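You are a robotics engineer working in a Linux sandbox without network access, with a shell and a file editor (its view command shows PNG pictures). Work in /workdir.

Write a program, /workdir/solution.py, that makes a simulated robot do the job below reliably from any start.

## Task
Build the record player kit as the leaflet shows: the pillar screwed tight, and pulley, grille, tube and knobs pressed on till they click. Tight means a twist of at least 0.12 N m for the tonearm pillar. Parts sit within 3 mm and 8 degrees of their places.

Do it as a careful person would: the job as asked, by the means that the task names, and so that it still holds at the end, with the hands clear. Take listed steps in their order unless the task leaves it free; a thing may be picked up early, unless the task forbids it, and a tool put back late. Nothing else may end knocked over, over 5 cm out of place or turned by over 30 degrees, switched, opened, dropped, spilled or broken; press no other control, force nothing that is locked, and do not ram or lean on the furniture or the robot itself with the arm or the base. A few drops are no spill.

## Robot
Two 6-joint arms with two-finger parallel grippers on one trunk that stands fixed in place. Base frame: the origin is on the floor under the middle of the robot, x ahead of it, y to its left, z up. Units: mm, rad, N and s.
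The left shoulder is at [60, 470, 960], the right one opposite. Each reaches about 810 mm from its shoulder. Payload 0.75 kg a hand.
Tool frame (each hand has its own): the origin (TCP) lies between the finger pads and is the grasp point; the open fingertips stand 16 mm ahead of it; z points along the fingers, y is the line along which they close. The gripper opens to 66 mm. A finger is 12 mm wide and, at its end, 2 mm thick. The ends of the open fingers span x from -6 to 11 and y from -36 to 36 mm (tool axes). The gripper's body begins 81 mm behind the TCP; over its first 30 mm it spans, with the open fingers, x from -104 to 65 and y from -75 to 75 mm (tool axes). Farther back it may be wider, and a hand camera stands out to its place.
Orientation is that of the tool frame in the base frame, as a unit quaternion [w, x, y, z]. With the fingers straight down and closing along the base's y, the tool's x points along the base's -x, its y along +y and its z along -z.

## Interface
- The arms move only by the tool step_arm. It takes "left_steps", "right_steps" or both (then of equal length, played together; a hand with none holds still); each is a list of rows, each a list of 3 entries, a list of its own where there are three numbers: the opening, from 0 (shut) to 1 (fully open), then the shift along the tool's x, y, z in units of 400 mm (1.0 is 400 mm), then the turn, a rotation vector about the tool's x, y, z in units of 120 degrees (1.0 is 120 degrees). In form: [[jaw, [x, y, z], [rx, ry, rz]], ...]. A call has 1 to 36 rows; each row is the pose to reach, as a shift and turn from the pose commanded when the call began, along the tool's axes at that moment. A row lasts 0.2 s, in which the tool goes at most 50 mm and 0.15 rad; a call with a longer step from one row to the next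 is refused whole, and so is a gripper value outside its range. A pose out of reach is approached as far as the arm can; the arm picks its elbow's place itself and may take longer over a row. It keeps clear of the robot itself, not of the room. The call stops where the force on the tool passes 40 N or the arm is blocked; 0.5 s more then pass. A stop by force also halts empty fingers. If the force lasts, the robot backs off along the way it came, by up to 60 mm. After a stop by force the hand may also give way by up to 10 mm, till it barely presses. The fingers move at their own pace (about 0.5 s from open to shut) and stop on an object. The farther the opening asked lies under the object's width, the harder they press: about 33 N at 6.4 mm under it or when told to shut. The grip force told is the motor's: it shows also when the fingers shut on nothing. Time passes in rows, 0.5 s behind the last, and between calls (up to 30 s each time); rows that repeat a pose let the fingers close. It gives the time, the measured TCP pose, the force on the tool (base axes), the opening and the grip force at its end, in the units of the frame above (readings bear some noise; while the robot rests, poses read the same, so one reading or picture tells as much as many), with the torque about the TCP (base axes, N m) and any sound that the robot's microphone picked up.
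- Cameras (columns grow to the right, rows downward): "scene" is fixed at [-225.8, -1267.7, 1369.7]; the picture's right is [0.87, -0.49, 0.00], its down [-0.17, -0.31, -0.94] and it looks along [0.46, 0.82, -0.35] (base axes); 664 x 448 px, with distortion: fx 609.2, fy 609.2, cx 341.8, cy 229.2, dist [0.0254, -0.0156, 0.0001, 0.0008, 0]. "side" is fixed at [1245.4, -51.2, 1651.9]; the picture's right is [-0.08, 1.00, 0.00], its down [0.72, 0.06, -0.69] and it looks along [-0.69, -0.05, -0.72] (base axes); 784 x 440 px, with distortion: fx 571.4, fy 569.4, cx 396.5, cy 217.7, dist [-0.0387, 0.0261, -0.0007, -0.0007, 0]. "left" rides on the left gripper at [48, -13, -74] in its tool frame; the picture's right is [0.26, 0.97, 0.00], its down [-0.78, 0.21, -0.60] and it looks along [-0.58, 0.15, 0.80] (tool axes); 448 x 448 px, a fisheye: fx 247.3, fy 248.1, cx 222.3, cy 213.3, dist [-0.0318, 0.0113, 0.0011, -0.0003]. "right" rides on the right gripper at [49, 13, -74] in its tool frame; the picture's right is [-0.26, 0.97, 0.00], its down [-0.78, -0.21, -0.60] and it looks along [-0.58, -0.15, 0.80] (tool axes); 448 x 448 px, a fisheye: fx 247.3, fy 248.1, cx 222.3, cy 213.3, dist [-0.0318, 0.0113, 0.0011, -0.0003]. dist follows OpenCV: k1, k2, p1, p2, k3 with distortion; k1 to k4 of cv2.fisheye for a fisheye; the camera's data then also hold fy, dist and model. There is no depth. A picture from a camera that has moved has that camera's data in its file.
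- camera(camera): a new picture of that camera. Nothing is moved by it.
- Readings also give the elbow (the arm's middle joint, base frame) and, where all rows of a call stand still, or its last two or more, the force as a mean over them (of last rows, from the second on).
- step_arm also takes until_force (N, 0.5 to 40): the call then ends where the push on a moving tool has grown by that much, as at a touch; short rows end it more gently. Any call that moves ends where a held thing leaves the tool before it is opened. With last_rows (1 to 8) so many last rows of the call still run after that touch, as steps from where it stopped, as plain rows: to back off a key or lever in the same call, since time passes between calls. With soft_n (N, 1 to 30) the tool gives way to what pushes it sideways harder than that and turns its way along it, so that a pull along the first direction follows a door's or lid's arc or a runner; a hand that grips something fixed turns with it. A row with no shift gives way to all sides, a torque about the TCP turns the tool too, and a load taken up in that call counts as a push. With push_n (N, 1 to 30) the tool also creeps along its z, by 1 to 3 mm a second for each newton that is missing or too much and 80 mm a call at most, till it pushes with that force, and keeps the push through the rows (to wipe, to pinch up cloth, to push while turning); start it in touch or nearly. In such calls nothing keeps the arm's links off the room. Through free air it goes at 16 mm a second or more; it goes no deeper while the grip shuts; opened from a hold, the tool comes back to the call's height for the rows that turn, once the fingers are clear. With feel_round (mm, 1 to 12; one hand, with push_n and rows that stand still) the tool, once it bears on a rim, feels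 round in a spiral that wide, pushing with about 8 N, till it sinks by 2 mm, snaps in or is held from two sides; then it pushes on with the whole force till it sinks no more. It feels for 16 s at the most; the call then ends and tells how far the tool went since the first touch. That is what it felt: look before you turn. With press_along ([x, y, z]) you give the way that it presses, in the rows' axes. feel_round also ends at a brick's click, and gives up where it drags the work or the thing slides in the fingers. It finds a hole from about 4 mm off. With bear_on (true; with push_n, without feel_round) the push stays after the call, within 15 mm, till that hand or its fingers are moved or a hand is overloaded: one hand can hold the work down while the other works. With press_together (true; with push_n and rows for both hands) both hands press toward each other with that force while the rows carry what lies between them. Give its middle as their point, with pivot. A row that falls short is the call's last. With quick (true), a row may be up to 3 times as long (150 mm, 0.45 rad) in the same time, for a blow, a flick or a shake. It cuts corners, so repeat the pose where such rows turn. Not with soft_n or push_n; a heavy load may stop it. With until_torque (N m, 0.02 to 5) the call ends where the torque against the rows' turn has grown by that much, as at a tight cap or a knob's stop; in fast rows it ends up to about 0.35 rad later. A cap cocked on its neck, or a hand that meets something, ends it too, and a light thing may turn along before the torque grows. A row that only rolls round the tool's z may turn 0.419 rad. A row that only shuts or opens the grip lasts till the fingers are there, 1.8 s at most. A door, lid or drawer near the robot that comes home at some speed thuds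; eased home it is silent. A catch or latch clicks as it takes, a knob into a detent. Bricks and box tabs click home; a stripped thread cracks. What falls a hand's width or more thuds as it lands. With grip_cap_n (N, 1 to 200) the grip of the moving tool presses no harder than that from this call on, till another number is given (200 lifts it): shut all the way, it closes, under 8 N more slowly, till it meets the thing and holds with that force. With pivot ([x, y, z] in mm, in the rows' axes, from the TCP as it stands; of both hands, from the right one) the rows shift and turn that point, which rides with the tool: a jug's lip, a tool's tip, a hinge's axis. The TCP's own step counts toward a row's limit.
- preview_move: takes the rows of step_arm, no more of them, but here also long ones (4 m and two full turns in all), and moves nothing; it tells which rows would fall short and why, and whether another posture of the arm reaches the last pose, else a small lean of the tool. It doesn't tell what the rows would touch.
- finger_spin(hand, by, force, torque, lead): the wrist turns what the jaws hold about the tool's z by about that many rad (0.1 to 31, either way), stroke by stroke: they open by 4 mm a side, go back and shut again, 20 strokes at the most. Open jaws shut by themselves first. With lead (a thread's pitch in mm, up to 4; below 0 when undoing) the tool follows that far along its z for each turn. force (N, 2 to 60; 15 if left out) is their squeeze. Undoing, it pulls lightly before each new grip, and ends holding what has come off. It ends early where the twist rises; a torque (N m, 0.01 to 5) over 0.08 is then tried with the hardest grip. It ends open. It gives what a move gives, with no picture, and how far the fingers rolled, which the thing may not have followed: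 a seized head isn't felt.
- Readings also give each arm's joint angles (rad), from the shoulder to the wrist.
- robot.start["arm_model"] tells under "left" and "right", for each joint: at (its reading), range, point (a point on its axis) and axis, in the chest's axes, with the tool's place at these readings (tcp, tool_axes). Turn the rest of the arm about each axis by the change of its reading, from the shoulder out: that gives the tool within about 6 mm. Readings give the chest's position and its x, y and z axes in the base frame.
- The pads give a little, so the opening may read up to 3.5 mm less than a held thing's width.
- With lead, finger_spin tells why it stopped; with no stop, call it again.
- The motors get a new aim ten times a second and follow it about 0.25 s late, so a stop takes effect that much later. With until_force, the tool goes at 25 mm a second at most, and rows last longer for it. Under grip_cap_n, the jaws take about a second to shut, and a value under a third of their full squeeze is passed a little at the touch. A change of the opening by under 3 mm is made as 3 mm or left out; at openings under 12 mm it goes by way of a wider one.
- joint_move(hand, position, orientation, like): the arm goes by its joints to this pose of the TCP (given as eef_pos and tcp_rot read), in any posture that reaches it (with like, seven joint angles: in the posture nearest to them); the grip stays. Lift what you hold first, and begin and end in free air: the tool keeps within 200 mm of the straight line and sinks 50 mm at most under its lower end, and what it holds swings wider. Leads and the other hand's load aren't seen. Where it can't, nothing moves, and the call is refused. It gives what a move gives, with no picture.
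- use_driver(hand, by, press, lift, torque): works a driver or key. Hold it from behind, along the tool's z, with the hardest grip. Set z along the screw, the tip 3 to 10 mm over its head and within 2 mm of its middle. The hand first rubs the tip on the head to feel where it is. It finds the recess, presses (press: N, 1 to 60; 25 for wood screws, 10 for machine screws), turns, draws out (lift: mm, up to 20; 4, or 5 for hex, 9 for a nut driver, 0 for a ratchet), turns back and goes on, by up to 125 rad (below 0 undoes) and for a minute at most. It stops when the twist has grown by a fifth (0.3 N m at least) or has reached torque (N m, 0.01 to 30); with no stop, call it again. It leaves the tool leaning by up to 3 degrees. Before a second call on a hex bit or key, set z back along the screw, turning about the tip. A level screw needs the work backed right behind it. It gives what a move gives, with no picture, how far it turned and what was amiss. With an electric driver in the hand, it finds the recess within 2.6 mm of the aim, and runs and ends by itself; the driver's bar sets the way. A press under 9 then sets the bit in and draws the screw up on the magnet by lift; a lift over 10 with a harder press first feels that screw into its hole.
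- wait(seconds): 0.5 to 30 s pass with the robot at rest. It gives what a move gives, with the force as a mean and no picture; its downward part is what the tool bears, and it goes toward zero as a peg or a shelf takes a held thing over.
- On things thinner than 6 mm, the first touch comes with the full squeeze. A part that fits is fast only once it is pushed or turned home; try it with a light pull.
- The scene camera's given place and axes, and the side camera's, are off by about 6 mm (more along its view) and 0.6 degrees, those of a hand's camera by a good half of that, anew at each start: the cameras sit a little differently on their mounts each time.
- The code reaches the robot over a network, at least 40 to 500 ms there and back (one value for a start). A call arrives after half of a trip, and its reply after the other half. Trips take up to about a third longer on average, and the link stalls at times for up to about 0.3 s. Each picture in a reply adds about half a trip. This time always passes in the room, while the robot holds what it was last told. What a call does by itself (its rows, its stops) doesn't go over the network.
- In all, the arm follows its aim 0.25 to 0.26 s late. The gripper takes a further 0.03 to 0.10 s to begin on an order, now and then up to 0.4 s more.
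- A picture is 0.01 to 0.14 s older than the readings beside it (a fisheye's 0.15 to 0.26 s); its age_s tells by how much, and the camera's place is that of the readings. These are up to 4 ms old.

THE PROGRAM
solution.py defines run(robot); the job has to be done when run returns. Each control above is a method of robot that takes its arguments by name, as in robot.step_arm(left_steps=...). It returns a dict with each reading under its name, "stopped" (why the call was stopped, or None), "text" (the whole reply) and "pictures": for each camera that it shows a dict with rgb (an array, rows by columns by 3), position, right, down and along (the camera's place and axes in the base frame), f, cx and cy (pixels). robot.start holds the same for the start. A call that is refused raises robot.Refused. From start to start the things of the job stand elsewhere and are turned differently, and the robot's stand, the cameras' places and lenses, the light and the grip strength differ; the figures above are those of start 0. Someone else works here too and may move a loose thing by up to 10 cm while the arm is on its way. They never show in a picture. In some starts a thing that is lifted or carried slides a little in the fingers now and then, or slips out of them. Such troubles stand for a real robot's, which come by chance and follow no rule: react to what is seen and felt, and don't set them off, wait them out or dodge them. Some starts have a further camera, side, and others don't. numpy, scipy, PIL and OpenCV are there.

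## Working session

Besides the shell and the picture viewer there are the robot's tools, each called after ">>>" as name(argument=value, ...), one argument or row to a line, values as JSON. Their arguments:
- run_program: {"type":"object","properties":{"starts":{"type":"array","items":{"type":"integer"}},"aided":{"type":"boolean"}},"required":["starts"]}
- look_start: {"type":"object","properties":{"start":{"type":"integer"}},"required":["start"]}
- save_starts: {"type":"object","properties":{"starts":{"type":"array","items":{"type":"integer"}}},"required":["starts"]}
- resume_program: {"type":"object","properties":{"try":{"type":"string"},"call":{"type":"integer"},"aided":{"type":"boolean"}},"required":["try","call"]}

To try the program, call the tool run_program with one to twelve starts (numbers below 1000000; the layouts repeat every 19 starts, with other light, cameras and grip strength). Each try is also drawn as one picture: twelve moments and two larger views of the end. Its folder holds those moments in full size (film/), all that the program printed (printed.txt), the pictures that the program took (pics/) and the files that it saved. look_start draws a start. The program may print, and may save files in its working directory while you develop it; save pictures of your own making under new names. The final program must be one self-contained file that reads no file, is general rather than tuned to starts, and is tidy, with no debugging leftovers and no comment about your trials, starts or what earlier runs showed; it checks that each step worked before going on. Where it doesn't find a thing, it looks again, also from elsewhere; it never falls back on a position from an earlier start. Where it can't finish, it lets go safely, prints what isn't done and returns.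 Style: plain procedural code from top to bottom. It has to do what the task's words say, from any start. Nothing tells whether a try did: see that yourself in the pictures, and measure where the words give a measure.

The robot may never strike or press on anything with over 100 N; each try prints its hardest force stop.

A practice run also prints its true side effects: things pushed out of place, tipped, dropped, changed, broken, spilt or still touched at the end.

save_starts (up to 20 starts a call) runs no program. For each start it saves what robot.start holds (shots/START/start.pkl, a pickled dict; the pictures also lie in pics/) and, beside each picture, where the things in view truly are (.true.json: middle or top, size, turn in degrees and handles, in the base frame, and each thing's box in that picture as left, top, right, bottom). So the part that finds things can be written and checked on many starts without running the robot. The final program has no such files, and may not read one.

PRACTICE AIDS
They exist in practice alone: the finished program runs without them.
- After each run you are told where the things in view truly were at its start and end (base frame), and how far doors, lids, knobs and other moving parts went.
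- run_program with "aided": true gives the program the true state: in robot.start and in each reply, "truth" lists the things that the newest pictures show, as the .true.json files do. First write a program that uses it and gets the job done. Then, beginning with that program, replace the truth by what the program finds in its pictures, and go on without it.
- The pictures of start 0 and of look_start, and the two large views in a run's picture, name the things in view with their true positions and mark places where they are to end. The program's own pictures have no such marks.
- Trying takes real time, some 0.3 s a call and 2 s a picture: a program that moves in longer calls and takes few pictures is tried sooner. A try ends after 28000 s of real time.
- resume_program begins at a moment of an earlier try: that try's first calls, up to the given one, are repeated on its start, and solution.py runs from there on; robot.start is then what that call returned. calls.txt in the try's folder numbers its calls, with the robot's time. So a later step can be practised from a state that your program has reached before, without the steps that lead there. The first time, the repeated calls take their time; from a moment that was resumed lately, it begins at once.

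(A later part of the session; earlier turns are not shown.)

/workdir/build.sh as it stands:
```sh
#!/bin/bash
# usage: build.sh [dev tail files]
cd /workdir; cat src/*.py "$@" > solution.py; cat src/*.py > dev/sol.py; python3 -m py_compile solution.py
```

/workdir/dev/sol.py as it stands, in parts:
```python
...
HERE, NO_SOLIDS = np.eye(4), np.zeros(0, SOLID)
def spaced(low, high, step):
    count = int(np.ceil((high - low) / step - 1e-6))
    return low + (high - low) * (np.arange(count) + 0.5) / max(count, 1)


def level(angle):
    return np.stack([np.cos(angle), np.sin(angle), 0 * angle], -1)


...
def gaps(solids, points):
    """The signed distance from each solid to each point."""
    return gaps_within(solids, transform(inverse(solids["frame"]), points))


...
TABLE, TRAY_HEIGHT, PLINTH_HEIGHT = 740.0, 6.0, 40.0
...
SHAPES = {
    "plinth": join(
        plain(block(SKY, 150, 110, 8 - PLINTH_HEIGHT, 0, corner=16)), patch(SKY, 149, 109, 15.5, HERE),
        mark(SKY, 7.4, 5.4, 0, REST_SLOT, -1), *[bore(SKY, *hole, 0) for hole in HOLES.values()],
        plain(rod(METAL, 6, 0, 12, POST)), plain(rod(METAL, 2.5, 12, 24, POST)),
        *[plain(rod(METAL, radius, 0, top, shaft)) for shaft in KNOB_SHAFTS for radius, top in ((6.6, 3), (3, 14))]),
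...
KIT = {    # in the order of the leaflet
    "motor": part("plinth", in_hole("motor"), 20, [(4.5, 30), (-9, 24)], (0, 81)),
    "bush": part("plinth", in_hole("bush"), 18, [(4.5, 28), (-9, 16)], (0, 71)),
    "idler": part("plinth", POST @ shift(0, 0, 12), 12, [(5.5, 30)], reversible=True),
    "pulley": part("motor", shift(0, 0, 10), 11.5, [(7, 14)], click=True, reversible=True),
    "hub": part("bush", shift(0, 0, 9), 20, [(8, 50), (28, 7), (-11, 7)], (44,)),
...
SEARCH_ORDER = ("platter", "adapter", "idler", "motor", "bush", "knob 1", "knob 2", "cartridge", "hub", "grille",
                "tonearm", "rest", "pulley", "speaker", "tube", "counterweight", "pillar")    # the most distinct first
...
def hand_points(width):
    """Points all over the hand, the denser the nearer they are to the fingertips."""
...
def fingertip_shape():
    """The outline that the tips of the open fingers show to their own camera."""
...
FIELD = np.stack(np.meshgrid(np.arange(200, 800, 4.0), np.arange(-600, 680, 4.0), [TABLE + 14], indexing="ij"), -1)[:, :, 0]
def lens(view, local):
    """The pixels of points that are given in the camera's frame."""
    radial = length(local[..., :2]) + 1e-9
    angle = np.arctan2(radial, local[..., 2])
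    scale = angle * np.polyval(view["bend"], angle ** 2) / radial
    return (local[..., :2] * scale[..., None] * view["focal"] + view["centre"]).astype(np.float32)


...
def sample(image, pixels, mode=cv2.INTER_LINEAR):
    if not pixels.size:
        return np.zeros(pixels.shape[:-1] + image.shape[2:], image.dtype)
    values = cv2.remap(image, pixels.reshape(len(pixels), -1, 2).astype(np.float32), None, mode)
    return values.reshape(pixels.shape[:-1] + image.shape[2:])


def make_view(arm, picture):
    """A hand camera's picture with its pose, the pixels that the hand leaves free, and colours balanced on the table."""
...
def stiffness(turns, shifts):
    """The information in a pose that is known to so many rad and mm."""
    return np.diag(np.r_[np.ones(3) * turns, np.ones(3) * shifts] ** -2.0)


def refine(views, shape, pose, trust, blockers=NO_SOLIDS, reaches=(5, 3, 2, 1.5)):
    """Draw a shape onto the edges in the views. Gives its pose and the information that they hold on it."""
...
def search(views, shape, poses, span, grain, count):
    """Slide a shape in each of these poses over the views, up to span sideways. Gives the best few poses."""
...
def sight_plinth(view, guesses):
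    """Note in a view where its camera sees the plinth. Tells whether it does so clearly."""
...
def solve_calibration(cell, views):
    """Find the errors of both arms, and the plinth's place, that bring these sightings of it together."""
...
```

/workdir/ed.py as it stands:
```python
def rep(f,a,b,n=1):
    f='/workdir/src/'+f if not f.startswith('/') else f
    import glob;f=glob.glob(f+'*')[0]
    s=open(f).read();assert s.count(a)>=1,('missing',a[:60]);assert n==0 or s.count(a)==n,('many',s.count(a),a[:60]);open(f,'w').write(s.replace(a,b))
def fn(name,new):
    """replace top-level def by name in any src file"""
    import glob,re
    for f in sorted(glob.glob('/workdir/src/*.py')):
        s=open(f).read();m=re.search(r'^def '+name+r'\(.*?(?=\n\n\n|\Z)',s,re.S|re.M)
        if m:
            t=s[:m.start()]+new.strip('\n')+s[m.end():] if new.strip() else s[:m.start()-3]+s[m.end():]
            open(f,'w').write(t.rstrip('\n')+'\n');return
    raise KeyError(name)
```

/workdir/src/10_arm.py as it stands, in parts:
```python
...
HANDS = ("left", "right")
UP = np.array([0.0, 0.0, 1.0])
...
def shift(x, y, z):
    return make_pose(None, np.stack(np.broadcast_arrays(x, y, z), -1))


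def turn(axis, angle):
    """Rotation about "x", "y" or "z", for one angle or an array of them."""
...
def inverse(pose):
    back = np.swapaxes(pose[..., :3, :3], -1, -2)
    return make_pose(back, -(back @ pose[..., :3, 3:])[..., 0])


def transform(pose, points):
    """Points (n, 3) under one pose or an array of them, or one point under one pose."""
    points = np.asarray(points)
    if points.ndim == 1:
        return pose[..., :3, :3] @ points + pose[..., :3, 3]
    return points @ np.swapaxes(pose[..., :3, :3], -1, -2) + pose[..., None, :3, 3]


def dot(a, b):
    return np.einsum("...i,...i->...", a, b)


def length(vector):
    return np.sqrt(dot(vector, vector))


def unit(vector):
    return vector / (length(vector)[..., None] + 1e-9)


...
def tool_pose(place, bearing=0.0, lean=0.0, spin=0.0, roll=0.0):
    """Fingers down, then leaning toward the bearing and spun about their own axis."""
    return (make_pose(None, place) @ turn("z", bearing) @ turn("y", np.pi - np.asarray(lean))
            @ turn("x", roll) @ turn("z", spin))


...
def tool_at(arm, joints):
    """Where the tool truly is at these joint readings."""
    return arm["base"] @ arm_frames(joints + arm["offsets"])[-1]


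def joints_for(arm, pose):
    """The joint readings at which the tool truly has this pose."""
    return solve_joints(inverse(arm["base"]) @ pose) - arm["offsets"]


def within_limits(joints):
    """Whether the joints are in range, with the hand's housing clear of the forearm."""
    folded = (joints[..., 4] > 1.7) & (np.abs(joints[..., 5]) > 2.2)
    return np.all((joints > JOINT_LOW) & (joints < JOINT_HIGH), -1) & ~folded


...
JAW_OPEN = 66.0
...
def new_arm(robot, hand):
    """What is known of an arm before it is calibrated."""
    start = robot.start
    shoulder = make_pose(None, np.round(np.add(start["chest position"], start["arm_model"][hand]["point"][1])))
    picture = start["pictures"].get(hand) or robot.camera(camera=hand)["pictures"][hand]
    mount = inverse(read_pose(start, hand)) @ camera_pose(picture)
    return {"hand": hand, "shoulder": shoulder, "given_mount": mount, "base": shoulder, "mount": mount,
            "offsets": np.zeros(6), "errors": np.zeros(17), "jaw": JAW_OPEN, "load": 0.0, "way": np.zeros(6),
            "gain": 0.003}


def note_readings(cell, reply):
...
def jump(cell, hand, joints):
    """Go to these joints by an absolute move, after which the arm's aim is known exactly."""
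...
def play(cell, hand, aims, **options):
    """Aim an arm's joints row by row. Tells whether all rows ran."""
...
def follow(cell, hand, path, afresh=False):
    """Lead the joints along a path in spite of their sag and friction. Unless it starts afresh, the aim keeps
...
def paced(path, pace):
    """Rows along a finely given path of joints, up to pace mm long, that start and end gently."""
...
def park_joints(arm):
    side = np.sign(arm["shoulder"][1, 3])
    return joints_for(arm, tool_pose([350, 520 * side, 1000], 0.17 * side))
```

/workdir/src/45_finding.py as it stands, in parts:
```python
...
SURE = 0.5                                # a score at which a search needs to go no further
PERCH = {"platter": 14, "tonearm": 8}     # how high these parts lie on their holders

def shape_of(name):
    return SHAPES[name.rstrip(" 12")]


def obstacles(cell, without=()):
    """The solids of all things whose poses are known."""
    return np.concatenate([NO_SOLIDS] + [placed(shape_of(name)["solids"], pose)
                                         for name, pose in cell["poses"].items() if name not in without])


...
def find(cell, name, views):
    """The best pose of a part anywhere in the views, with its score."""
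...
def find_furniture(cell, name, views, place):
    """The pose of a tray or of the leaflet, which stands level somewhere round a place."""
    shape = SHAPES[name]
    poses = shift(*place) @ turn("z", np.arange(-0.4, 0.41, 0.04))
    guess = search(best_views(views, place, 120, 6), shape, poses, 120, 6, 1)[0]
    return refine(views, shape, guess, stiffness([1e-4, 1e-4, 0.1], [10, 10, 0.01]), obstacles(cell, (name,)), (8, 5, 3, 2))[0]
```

View /workdir/v/a.png

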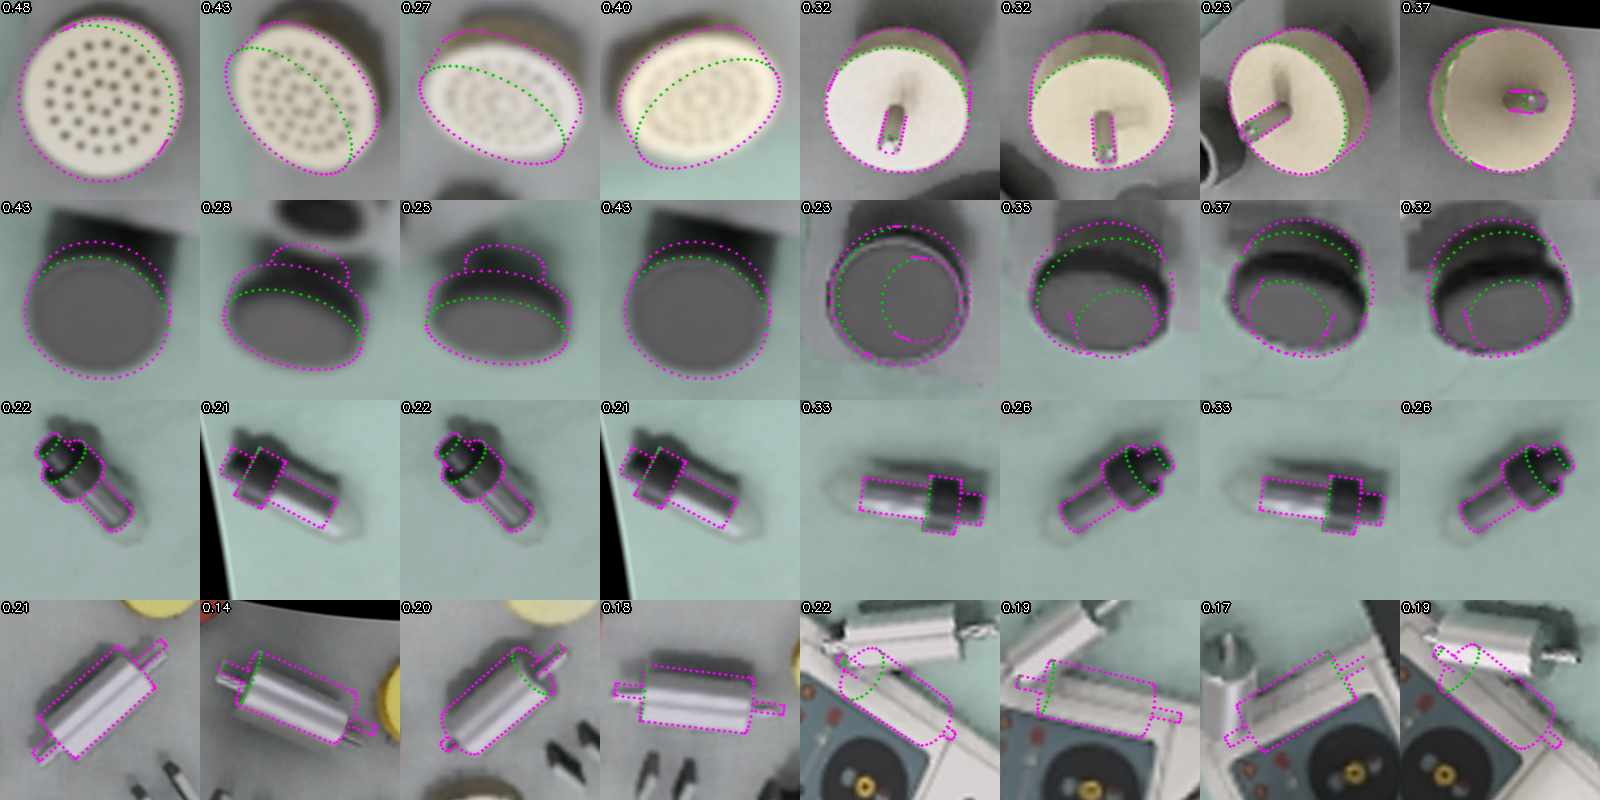

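```bash
cd /workdir && export OMP_NUM_THREADS=1 && cat > src/50_moving.py <<'E'


# ---------------------------------------------------------------- moving and looking

OVERHEAD = TABLE + 105    # no loose thing stands as high as this


def clearance(solids, tools, points, enough):
    """How near the points of each tool pose come to the solids, up to a distance that is enough."""
    cloud = transform(tools, points).reshape(-1, 3)
    least = np.full(len(cloud), float(enough))
    extents = dot(np.abs(solids["frame"][:, :3, :3]), solids["half"][:, None]) + enough
    lows, highs = solids["frame"][:, :3, 3] - extents, solids["frame"][:, :3, 3] + extents
    x, y, z = cloud.T.copy()
    for index in np.flatnonzero(np.all((lows < cloud.max(0, initial=-1e9)) & (highs > cloud.min(0, initial=1e9)), 1)):
        low, high = lows[index], highs[index]
        close = np.flatnonzero((z < high[2]) & (x > low[0]) & (x < high[0]) & (y > low[1]) & (y < high[1]))
        least[close] = np.minimum(least[close], gaps(solids[index:index + 1], cloud[close])[0])
    return least.reshape(len(tools), len(points)).min(1)


def carried_points(arm):
    """Points of the hand and of the part in it."""
    held = [transform(arm["held pose"], shape_of(arm["held"])["hull"])] if arm["held"] else []
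    return np.vstack([hand_points(max(arm["jaw"], arm["width"])), *held])


def travel(cell, hand, joints):
    """Go through free air to these joints, in an arch that is high enough, with the other arm out of the way."""
    arm = cell[hand]
    for other in HANDS:
        if other != hand and not cell[other]["parked"]:
            park(cell, other)
    share = np.linspace(0, 1, 41)[:, None]
    rise = np.clip(np.sin(np.pi * share) * 1.4, 0, 1)
    onward = (1 - np.cos(np.pi * np.clip(1.3 * share - 0.15, 0, 1))) / 2
    points, solids = carried_points(arm), obstacles(cell)
    for lift in (0, 0.05, 0.1, 0.16, 0.24, 0.35):
        path = arm["joints"] + onward * (joints - arm["joints"]) + rise * lift * np.array([0, -1, 0, 0, 0.6, 0])
        tools = tool_at(arm, path)
        room = np.minimum(clearance(solids, tools, points, 30), transform(tools, points)[..., 2].min(1) - TABLE - 30)
        if np.all(room >= np.minimum(np.where(share[:, 0] < 0.5, room[0], room[-1]) - 2 + 25 * rise[:, 0] ** 2, 25)):
            break
    arm["parked"] = False
    follow(cell, hand, paced(path, 30 if arm["held"] else 45), afresh=True)
    if arm["astray"]:
        jump(cell, hand, joints)


def park(cell, hand):
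    travel(cell, hand, park_joints(cell[hand]))
    cell[hand]["parked"] = True


def hold_still(cell, hand, rows, **options):
    play(cell, hand, [cell[hand]["aim"]] * rows, **options)


def look(cell, hand):
    """A new view from a hand's camera, taken once the arm is at rest."""
    arm = cell[hand]
    for _ in range(4):
        before = arm["read"]
        hold_still(cell, hand, 1)
        if length(arm["read"][:3, 3] - before[:3, 3]) < 1:
            break
    view = make_view(arm, cell["robot"].camera(camera=hand)["pictures"][hand])
    cell["views"] = cell["views"][-60:] + [view]
    return view


def viewpoints(cell, hand, places, distances):
    """Joints from which the camera may look at some places, the lines of sight, and which of these are free."""
    arm, count = cell[hand], 2500
    draw = cell["dice"].uniform
    tools = tool_pose(np.zeros(3), draw(-np.pi, np.pi, count), draw(0, 0.85, count), draw(-np.pi, np.pi, count))
    target = arm["mount"][:3, 3] + draw(*distances, (count, 1)) * [-0.25, 0, 0.97]
    tools[:, :3, 3] = cell["dice"].choice(places, count) - dot(tools[:, :3, :3], target[:, None])
    joints, points = joints_for(arm, tools), hand_points(JAW_OPEN)
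    good = within_limits(joints) & (joints[:, 2] > 0.5) & (transform(tools, points)[..., 2].min(1) > OVERHEAD)
    good[good] = clearance(obstacles(cell), tools[good], points, 30) > 25
    cameras = tools[good] @ arm["mount"]
    pixels = lens(arm["open view"], transform(inverse(cameras), places))
    return joints[good], cameras[:, None, :3, 3] - places, sample(cv2.erode(arm["open view"]["free"], np.ones((41, 41)), borderValue=0), pixels)


def visit(cell, hand, stations):
    """Look from each of these sets of joints, the nearest first, with the fingers open."""
    arm, stations = cell[hand], list(stations)
    arm["jaw"] = JAW_OPEN
    while stations:
        travel(cell, hand, stations.pop(np.argmin([length((joints - arm["joints"]) * [2, 2, 1, 1, 1, 1]) for joints in stations])))
        yield look(cell, hand)


def look_over(cell, hand, places, count):
    """Views that together show these places closely, from above and from several sides."""
    joints, sights, free = viewpoints(cell, hand, places, (170, 300))
    sides = np.maximum(unit(sights) @ unit(level(np.arange(4) * np.pi / 2) + 2 * UP).T, 0) ** 8
    worth = sides * (free * (200 / length(sights)) ** 2)[..., None]
    chosen = []
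    for _ in range(min(count, len(joints))):
        chosen.append(np.sqrt(worth + worth[chosen].sum(0)).sum((1, 2)).argmax())
    return list(visit(cell, hand, joints[chosen]))


def plinth_guesses(cell, view):
    """Where a view may show the plinth, if its arm's calibration or the plinth's place is in doubt."""
    if "plinth" not in cell["poses"]:
        return search([view], SHAPES["plinth"], shift(510, 40, TABLE + PLINTH_HEIGHT) @ turn("z", spaced(0, 2 * np.pi, 0.08)), 200, 8, 3)
    plinth = cell["poses"]["plinth"]
    return [plinth] + search([view], SHAPES["plinth"], plinth @ turn("z", np.arange(-0.45, 0.46, 0.045)), 110, 6, 1)


def calibrate(cell, hand, sightings):
    """Find the plinth, look at it in very different postures, and solve for the arm's errors."""
    arm = cell[hand]
    side = np.sign(arm["shoulder"][1, 3])
    for x, y, spin in ((480, 110, 0.0), (430, 50, 0.6), (510, 200, -0.6), (380, 160, 0.0)):
        view = arm["open view"] = next(visit(cell, hand, [joints_for(arm, tool_pose([x, y * side, 1040], -0.7 * side, 0.35, spin))]))
        if sight_plinth(view, plinth_guesses(cell, view)):
            break
    else:
        return False
    cell["poses"].setdefault("plinth", view["pose"] @ view["plinth"])
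    sightings.append(view)
    solve_calibration(cell, sightings)
    joints = viewpoints(cell, hand, transform(cell["poses"]["plinth"], 40 * level(np.arange(6.0))), (200, 320))[0]
    joints, chosen = joints[np.abs(joints[:, 5]) < 2], [arm["joints"]]
    for _ in range(6):
        chosen.append(joints[length((joints[:, None] - np.array(chosen)) * [2, 1, 1, 1, 2, 0.6]).min(1).argmax()])
    for view in visit(cell, hand, chosen[1:]):
        if sight_plinth(view, plinth_guesses(cell, view)):
            sightings.append(view)
            solve_calibration(cell, sightings)
    steady = np.median([view["rgb"] for view in cell["views"] if view["hand"] == hand], 0)
    fingers = dict(view, rgb=steady, pose=HERE, free=np.ones_like(view["free"]))
    arm["fingertips"] = refine([fingers], fingertip_shape(), inverse(arm["mount"]), stiffness(0.004, 3), reaches=(10, 6, 3, 2, 1.5))[0]
    solve_calibration(cell, sightings)
    return True


def reachable_field(cell, hand):
    """Places all over the part of the table that a hand can work on."""
    places = FIELD[30::8, ::8].reshape(-1, 3)
    return places[(length(places - cell[hand]["shoulder"][:3, 3]) < 790) & (gaps(obstacles(cell, ("left tray", "right tray", *KIT)), places).min(0) > 0)]


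def survey(cell):
    """Calibrate both arms, look over the table, and find everything on it. Tells whether the plinth was found."""
    sightings = []
    for hand in HANDS:
        if not calibrate(cell, hand, sightings):
            return False
        sightings += [view for view in look_over(cell, hand, reachable_field(cell, hand), 12)
                      if sight_plinth(view, [cell["poses"]["plinth"]])]
        solve_calibration(cell, sightings)
    find_everything(cell, cell["views"])
    return True
E
cat >> src/45_finding.py <<'E'


def find_everything(cell, views):
    poses = cell["poses"]
    for name, side in (("left tray", 1), ("right tray", -1)):
        poses[name] = find_furniture(cell, name, views, np.array([550, poses["plinth"][1, 3] + 310 * side, TABLE + TRAY_HEIGHT]))
    between = (poses["left tray"] + poses["right tray"])[:3, 3] / 2
    poses["leaflet"] = find_furniture(cell, "leaflet", views, between + [178, 0, -TRAY_HEIGHT])
    for name in SEARCH_ORDER:
        score, pose = find(cell, name, views)
        if score > LIKELY:
            poses[name] = pose
E
cat > src/90_run.py <<'E'


# ---------------------------------------------------------------- the job

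def new_cell(robot):
    """All that the program knows, with both arms sent to their parking places."""
    cell = {"robot": robot, "poses": {"robot": HERE}, "fitted": {}, "views": [], "dice": np.random.default_rng(0),
            **{hand: new_arm(robot, hand) for hand in HANDS}}
    note_readings(cell, robot.start)
    for hand in HANDS:
        jump(cell, hand, park_joints(cell[hand]))
    return cell
E
python3 - <<'E'
from ed import *
rep('10','"gain": 0.003','"gain": 0.003, "held": None, "parked": True')
rep('45','PERCH = {','LIKELY = 0.15                             # a score below which a part counts as not seen\nPERCH = {')
E
cat > dev/hooks.py <<'E'
import pickle,numpy as np,time
def pack(cell,views=True):
    c={k:v for k,v in cell.items() if k not in('robot',)};c['reply']={}
    def pv(v):
        m=float(v['rgb'].max());return dict(v,rgb=(v['rgb']*(255/m)+.5).astype(np.uint8),scale=m/255)
    c['views']=[pv(v) for v in cell['views']] if views else []
    for h in('left','right'):
        c[h]=dict(c[h])
        if 'open view' in c[h]: c[h]['open view']={k:v for k,v in c[h]['open view'].items() if k!='rgb'}
    return c
def unpack_view(v): v['rgb']=v['rgb'].astype(np.float32)*np.float32(v['scale']);return v
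def load(f):
    c=pickle.load(open(f,'rb'));[unpack_view(v) for v in c['views']];return c
E
cat > dev/tail_survey.py <<'E'


def find_everything(cell, views): pass
def run(robot):
    import sys,pickle;sys.path.insert(0,'/workdir/dev');import hooks
    cell=new_cell(robot);truth={}
    for c in ('scene','side'):
        try: truth.update({(t['name'], t['centre'][0]): t for t in robot.camera(camera=c)['truth']})
        except Exception as e: pass
    cam=robot.camera
    def camera(camera):
        r=cam(camera=camera);truth.update({(t['name'], t['centre'][0]): t for t in r['truth']});return r
    robot.camera=camera
    ok=survey(cell);cell['truth']=list(truth.values());print(ok,cell['reply']['clock'])
    pickle.dump(hooks.pack(cell),open('cell.pkl','wb'))
E
./build.sh dev/tail_survey.py; rm dev/cell2*.pkl; df -h /workdir | tail -1
```

```text
/dev/vda        252G  4.5G   77G   6% /
```

>>> run_program(
  starts=[0,8],
  aided=true,
)

```text
start 0: the program ran to its end; ended at 165 s after 121 calls; force stops 0; side effects: none; picture: runs/007_start0/film.png
truly, at the start (base frame, mm): player plinth middle [550.0, 70.0, 772.0], turned -90.0 degrees; brass bearing bush middle [514.0, 237.0, 752.0], turned -27.0 degrees; small motor middle [444.0, 231.0, 755.0], turned -3.0 degrees; rubber idler wheel middle [511.0, -314.0, 751.0], turned -91.0 degrees; drive hub middle [447.0, 339.0, 770.0], turned 48.0 degrees; turntable platter middle [600.0, 380.0, 765.0], turned 0.0 degrees; singles adapter middle [440.0, -333.0, 751.0], turned -90.0 degrees; forked arm rest middle [590.0, -210.0, 782.0], turned -90.0 degrees; tonearm middle [547.0, -145.0, 764.0], turned -90.0 degrees; counterweight middle [519.0, -92.0, 749.0], turned -11.0 degrees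; pickup cartridge middle [569.0, -262.0, 758.0], turned -180.0 degrees; small speaker middle [724.0, -314.0, 755.0], turned 152.0 degrees; motor pulley middle [623.0, -220.0, 753.0], turned 31.0 degrees; tonearm pillar middle [690.0, -222.0, 757.0], turned 114.0 degrees; speaker grille middle [590.0, -333.0, 753.0], turned -90.0 degrees; amplifier tube middle [681.0, -156.0, 756.0], turned 51.0 degrees
truly, at the end (base frame, mm): player plinth middle [550.0, 70.0, 772.0], turned -90.0 degrees; brass bearing bush middle [514.0, 237.0, 752.0], turned -27.0 degrees; small motor middle [444.0, 231.0, 755.0], turned -3.0 degrees; rubber idler wheel middle [511.0, -314.0, 751.0], turned -91.0 degrees; drive hub middle [447.0, 339.0, 770.0], turned 48.0 degrees; turntable platter middle [600.0, 380.0, 765.0], turned 0.0 degrees; singles adapter middle [440.0, -333.0, 751.0], turned -90.0 degrees; forked arm rest middle [590.0, -210.0, 782.0], turned -90.0 degrees; tonearm middle [547.0, -145.0, 764.0], turned -90.0 degrees; counterweight middle [519.0, -92.0, 749.0], turned -11.0 degrees; pickup cartridge middle [569.0, -262.0, 758.0], turned -180.0 degrees; small speaker middle [724.0, -314.0, 755.0], turned 152.0 degrees; motor pulley middle [623.0, -220.0, 753.0], turned 31.0 degrees; tonearm pillar middle [690.0, -222.0, 757.0], turned 114.0 degrees; speaker grille middle [590.0, -333.0, 753.0], turned -90.0 degrees; amplifier tube middle [681.0, -156.0, 756.0], turned 51.0 degrees
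True 164.7

start 8: the program ran to its end; ended at 172 s after 120 calls; force stops 0; side effects: none; picture: runs/007_start8/film.png
truly, at the start (base frame, mm): player plinth middle [550.0, 120.0, 772.0], turned -90.0 degrees; brass bearing bush middle [524.0, 535.0, 759.0], turned -157.0 degrees; small motor middle [364.0, 504.0, 755.0], turned -111.0 degrees; rubber idler wheel middle [507.0, -263.0, 751.0], turned -118.0 degrees; drive hub middle [461.0, 446.0, 770.0], turned 126.0 degrees; turntable platter middle [601.0, 413.0, 765.0], turned 0.0 degrees; singles adapter middle [440.0, -283.0, 751.0], turned -90.0 degrees; forked arm rest middle [590.0, -160.0, 782.0], turned -90.0 degrees; tonearm middle [522.0, -77.0, 755.0], turned -106.0 degrees; counterweight middle [546.0, -134.0, 758.0], turned 53.0 degrees; pickup cartridge middle [590.0, -220.0, 760.0], turned -90.0 degrees; small speaker middle [722.0, -234.0, 751.0], turned 73.0 degrees; motor pulley middle [533.0, -205.0, 753.0], turned 32.0 degrees; tonearm pillar middle [687.0, -119.0, 757.0], turned 36.0 degrees; speaker grille middle [590.0, -283.0, 753.0], turned -90.0 degrees; amplifier tube middle [672.0, -56.0, 754.0], turned 74.0 degrees
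truly, at the end (base frame, mm): player plinth middle [550.0, 120.0, 772.0], turned -90.0 degrees; brass bearing bush middle [524.0, 535.0, 759.0], turned -157.0 degrees; small motor middle [364.0, 504.0, 755.0], turned -111.0 degrees; rubber idler wheel middle [507.0, -263.0, 751.0], turned -118.0 degrees; drive hub middle [461.0, 446.0, 770.0], turned 126.0 degrees; turntable platter middle [601.0, 413.0, 765.0], turned 0.0 degrees; singles adapter middle [440.0, -283.0, 751.0], turned -90.0 degrees; forked arm rest middle [590.0, -160.0, 782.0], turned -90.0 degrees; tonearm middle [522.0, -77.0, 755.0], turned -106.0 degrees; counterweight middle [546.0, -134.0, 758.0], turned 53.0 degrees; pickup cartridge middle [590.0, -220.0, 760.0], turned -90.0 degrees; small speaker middle [722.0, -234.0, 751.0], turned 73.0 degrees; motor pulley middle [533.0, -205.0, 753.0], turned 32.0 degrees; tonearm pillar middle [687.0, -119.0, 757.0], turned 36.0 degrees; speaker grille middle [590.0, -283.0, 753.0], turned -90.0 degrees; amplifier tube middle [672.0, -56.0, 754.0], turned 74.0 degrees
True 171.4
```

```bash
cd /workdir && ls && wc -l src/*.py && cat src/10_arm.py
```

```text
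__pycache__
build.sh
dev
ed.py
pics
rect.py
runs
shots
solution.py
src
start0
up.py
v
  252 src/10_arm.py
  128 src/20_shapes.py
  131 src/25_kit.py
  224 src/30_vision.py
   54 src/40_calibration.py
  148 src/45_finding.py
  159 src/50_moving.py
   12 src/90_run.py
 1108 total
"""Builds the record player kit in the order of its leaflet.

The hand cameras are calibrated on the plinth, the parts are found by fitting their outlines, and the
plinth is slid into reach. Each part is then picked up, stood upright or handed over where that is
needed, put in its place and checked. Units are mm, rad and N; poses are 4 x 4 matrices.
"""
import itertools

import cv2
import numpy as np
from scipy.spatial.transform import Rotation

HANDS = ("left", "right")
UP = np.array([0.0, 0.0, 1.0])


# ---------------------------------------------------------------- poses

def make_pose(rotation=None, place=(0.0, 0.0, 0.0)):
    """One pose or an array of them, from rotation matrices and places."""
    rotation = np.eye(3) if rotation is None else np.asarray(rotation)
    place = np.asarray(place, float)
    pose = np.zeros(np.broadcast_shapes(rotation.shape[:-2], place.shape[:-1]) + (4, 4))
    pose[..., :3, :3] = rotation
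    pose[..., :3, 3] = place
    pose[..., 3, 3] = 1.0
    return pose


def shift(x, y, z):
    return make_pose(None, np.stack(np.broadcast_arrays(x, y, z), -1))


def turn(axis, angle):
    """Rotation about "x", "y" or "z", for one angle or an array of them."""
    angle = np.asarray(angle, float)
    i, j = {"x": (1, 2), "y": (2, 0), "z": (0, 1)}[axis]
    pose = np.tile(np.eye(4), angle.shape + (1, 1))
    pose[..., i, i] = pose[..., j, j] = np.cos(angle)
    pose[..., j, i] = np.sin(angle)
    pose[..., i, j] = -np.sin(angle)
    return pose


def from_twist(twist):
    """The pose given by a rotation vector and a shift."""
    return make_pose(cv2.Rodrigues(np.array(twist[:3], float))[0], twist[3:6])


def to_twist(pose):
    return np.concatenate([Rotation.from_matrix(pose[..., :3, :3]).as_rotvec(), pose[..., :3, 3]], -1)


def inverse(pose):
    back = np.swapaxes(pose[..., :3, :3], -1, -2)
    return make_pose(back, -(back @ pose[..., :3, 3:])[..., 0])


def transform(pose, points):
    """Points (n, 3) under one pose or an array of them, or one point under one pose."""
    points = np.asarray(points)
    if points.ndim == 1:
        return pose[..., :3, :3] @ points + pose[..., :3, 3]
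    return points @ np.swapaxes(pose[..., :3, :3], -1, -2) + pose[..., None, :3, 3]


def dot(a, b):
    return np.einsum("...i,...i->...", a, b)


def length(vector):
    return np.sqrt(dot(vector, vector))


def unit(vector):
    return vector / (length(vector)[..., None] + 1e-9)


def heading(vector):
    return np.arctan2(vector[..., 1], vector[..., 0])


def wrap(angle):
    return (angle + np.pi) % (2 * np.pi) - np.pi


def tool_pose(place, bearing=0.0, lean=0.0, spin=0.0, roll=0.0):
    """Fingers down, then leaning toward the bearing and spun about their own axis."""
    return (make_pose(None, place) @ turn("z", bearing) @ turn("y", np.pi - np.asarray(lean))
            @ turn("x", roll) @ turn("z", spin))


# ---------------------------------------------------------------- arm model

UPPER_ARM, ELBOW_CROOK, FOREARM, HAND = np.hypot(300, 60), np.arctan2(60, 300), 300.0, 199.6
JOINT_LOW = np.array([-2.0, -0.9, 0.33, -2.3, 0.3, -2.9])
JOINT_HIGH = np.array([2.0, 1.205, 2.7, 2.3, 2.1, 2.9])
JOINT_FRICTION = np.array([4.0, 13.0, 9.0, 2.5, 3.0, 5.0]) / 1000    # rad by which a joint trails its aim
JOINT_SAG = np.array([0.0, 2.8, 3.3, 13.0, 13.0, 60.0]) / 1000        # rad per N m of the arm's own weight
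JOINT_STIFFNESS = np.array([43.0, 265.0, 227.0, 78.0, 37.0, 10.4])    # N m per rad


def arm_frames(joints):
    """The frames of the six joints and of the tool, seen from the shoulder."""
    q = np.moveaxis(np.asarray(joints), -1, 0)
    links = (turn("z", q[0]), turn("y", q[1]), shift(60, 0, 300) @ turn("y", q[2]),
             shift(0, 0, FOREARM) @ turn("z", q[3]), turn("y", q[4]), turn("z", q[5]), shift(0, 0, HAND))
    return list(itertools.accumulate(links, np.matmul))


def solve_joints(pose):
    """The joints that give a tool pose seen from the shoulder; a straight arm where it is too far."""
    wrist = pose[..., :3, 3] - HAND * pose[..., :3, 2]
    bend = np.arccos(np.clip((dot(wrist, wrist) - UPPER_ARM ** 2 - FOREARM ** 2) / (2 * UPPER_ARM * FOREARM), -1, 1))
    rise = (np.arctan2(length(wrist[..., :2]), wrist[..., 2])
            - np.arctan2(FOREARM * np.sin(bend), UPPER_ARM + FOREARM * np.cos(bend)))
    rest = turn("y", -rise - bend) @ turn("z", -heading(wrist)) @ pose
    return np.stack([heading(wrist), rise - ELBOW_CROOK, bend + ELBOW_CROOK, heading(rest[..., :3, 2]),
                     np.arccos(np.clip(rest[..., 2, 2], -1, 1)), np.arctan2(rest[..., 2, 1], -rest[..., 2, 0])], -1)


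def tool_at(arm, joints):
    """Where the tool truly is at these joint readings."""
    return arm["base"] @ arm_frames(joints + arm["offsets"])[-1]


def joints_for(arm, pose):
    """The joint readings at which the tool truly has this pose."""
    return solve_joints(inverse(arm["base"]) @ pose) - arm["offsets"]


def within_limits(joints):
    """Whether the joints are in range, with the hand's housing clear of the forearm."""
    folded = (joints[..., 4] > 1.7) & (np.abs(joints[..., 5]) > 2.2)
    return np.all((joints > JOINT_LOW) & (joints < JOINT_HIGH), -1) & ~folded


def jacobian(joints, point=(0.0, 0.0, 0.0), frame=6):
    """How each joint moves a point that is fixed in one of the arm's frames (3 x 6, mm per rad)."""
    frames = np.array(arm_frames(joints))
    axes = frames[np.arange(6), :3, [2, 1, 1, 2, 1, 2]]
    moves = np.cross(axes, transform(frames[frame], point) - frames[:6, :3, 3])
    return moves.T * (np.arange(6) <= frame)


def sag(arm, joints):
    """How far the joints must be aimed past their readings to bear the arm's weight and its load."""
    weights = ((7.8, (36, 0, 180), 1), (7.4, (0, 0, 150), 2), (8.8, (-5, 0, 80), 5))
    own = sum(weight * jacobian(joints, point, frame)[2] for weight, point, frame in weights)
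    return (own * JOINT_SAG + arm["load"] * jacobian(joints)[2] / JOINT_STIFFNESS) / 1000


# ---------------------------------------------------------------- motion

JAW_OPEN = 66.0


def read_pose(reply, hand):
    w, x, y, z = reply[hand + "_tcp_rot"]
    return make_pose(Rotation.from_quat([x, y, z, w]).as_matrix(), reply[hand + "_eef_pos"])


def camera_pose(picture):
    axes = np.array([picture["right"], picture["down"], picture["along"]]).T
    return make_pose(Rotation.from_matrix(axes).as_matrix(), picture["position"])


def new_arm(robot, hand):
    """What is known of an arm before it is calibrated."""
    start = robot.start
    shoulder = make_pose(None, np.round(np.add(start["chest position"], start["arm_model"][hand]["point"][1])))
    picture = start["pictures"].get(hand) or robot.camera(camera=hand)["pictures"][hand]
    mount = inverse(read_pose(start, hand)) @ camera_pose(picture)
    return {"hand": hand, "shoulder": shoulder, "given_mount": mount, "base": shoulder, "mount": mount,
            "offsets": np.zeros(6), "errors": np.zeros(17), "jaw": JAW_OPEN, "load": 0.0, "way": np.zeros(6),
            "gain": 0.003, "held": None, "parked": True}


def note_readings(cell, reply):
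    cell["reply"] = reply
    for hand in HANDS:
        arm = cell[hand]
        arm["read"] = read_pose(reply, hand)
        arm["joints"] = solve_joints(inverse(arm["shoulder"]) @ arm["read"])
        arm["tool"] = tool_at(arm, arm["joints"])
        arm["width"] = reply[hand + "_gripper_width"]


def jump(cell, hand, joints):
    """Go to these joints by an absolute move, after which the arm's aim is known exactly."""
    arm = cell[hand]
    aim = joints + sag(arm, joints)
    pose = arm["shoulder"] @ arm_frames(aim)[-1]
    x, y, z, w = Rotation.from_matrix(pose[:3, :3]).as_quat().tolist()
    mirror = np.array([-1, 1, 1, -1, 1, -1]) if hand == "left" else 1
    reply = cell["robot"].joint_move(hand=hand, position=pose[:3, 3].tolist(), orientation=[w, x, y, z],
                                     like=np.insert(aim * mirror, 2, 0.0).tolist())
    arm["aim"], arm["way"], arm["astray"] = aim, np.sign(joints - arm["joints"]), False
    note_readings(cell, reply)


def short_steps(start, aims):
    """The aims, with more between them where a step is longer than a row may be."""
    steps = [start]
    for aim in aims:
        move = to_twist(inverse(arm_frames(steps[-1])[-1]) @ arm_frames(aim)[-1])
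        steps += list(np.linspace(steps[-1], aim, int(max(length(move[:3]) / 0.143, length(move[3:]) / 47)) + 2)[1:])
    return np.array(steps[1:])


def play(cell, hand, aims, **options):
    """Aim an arm's joints row by row. Tells whether all rows ran."""
    arm = cell[hand]
    steps = short_steps(arm["aim"], aims)
    for chunk in np.array_split(steps, -(-len(steps) // 36)):
        moves = to_twist(inverse(arm_frames(arm["aim"])[-1]) @ arm_frames(chunk)[-1])
        rows = [[float(np.clip(arm["jaw"] / JAW_OPEN, 0, 1)), (move[3:] / 400).tolist(), (move[:3] / np.radians(120)).tolist()]
                for move in moves]
        arm["aim"] = chunk[-1]
        note_readings(cell, cell["robot"].step_arm(**{hand + "_steps": rows}, **options))
        if cell["reply"]["stopped"]:
            arm["aim"], arm["astray"] = arm["joints"] + sag(arm, arm["joints"]), True
            return False
    return True


def follow(cell, hand, path, afresh=False):
    """Lead the joints along a path in spite of their sag and friction. Unless it starts afresh, the aim keeps
    whatever lead it has on the joints beyond these two."""
    arm = cell[hand]
    aims, last = [], arm["joints"]
    lead = 0 if afresh else arm["aim"] - last - sag(arm, last) - JOINT_FRICTION * arm["way"]
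    for joints in path:
        arm["way"] = np.clip(arm["way"] + (joints - last) / 0.0004, -1, 1)
        aims.append(joints + lead + sag(arm, joints) + JOINT_FRICTION * arm["way"])
        last = joints
    return play(cell, hand, aims)


def paced(path, pace):
    """Rows along a finely given path of joints, up to pace mm long, that start and end gently."""
    poses = arm_frames(path)[-1]
    moves = to_twist(inverse(poses[:-1]) @ poses[1:])
    clock = np.r_[0, np.cumsum(np.maximum(length(moves[:, :3]) / 0.135, length(moves[:, 3:]) / pace) + 1e-9)]
    rows = np.arange(1, int(clock[-1]) + 4)
    speeds = np.minimum(np.minimum(rows / 2, (rows[::-1] / 3) ** 2), 1)
    return np.transpose([np.interp(np.cumsum(speeds) / speeds.sum() * clock[-1], clock, joint) for joint in path.T])


def park_joints(arm):
    side = np.sign(arm["shoulder"][1, 3])
    return joints_for(arm, tool_pose([350, 520 * side, 1000], 0.17 * side))
```

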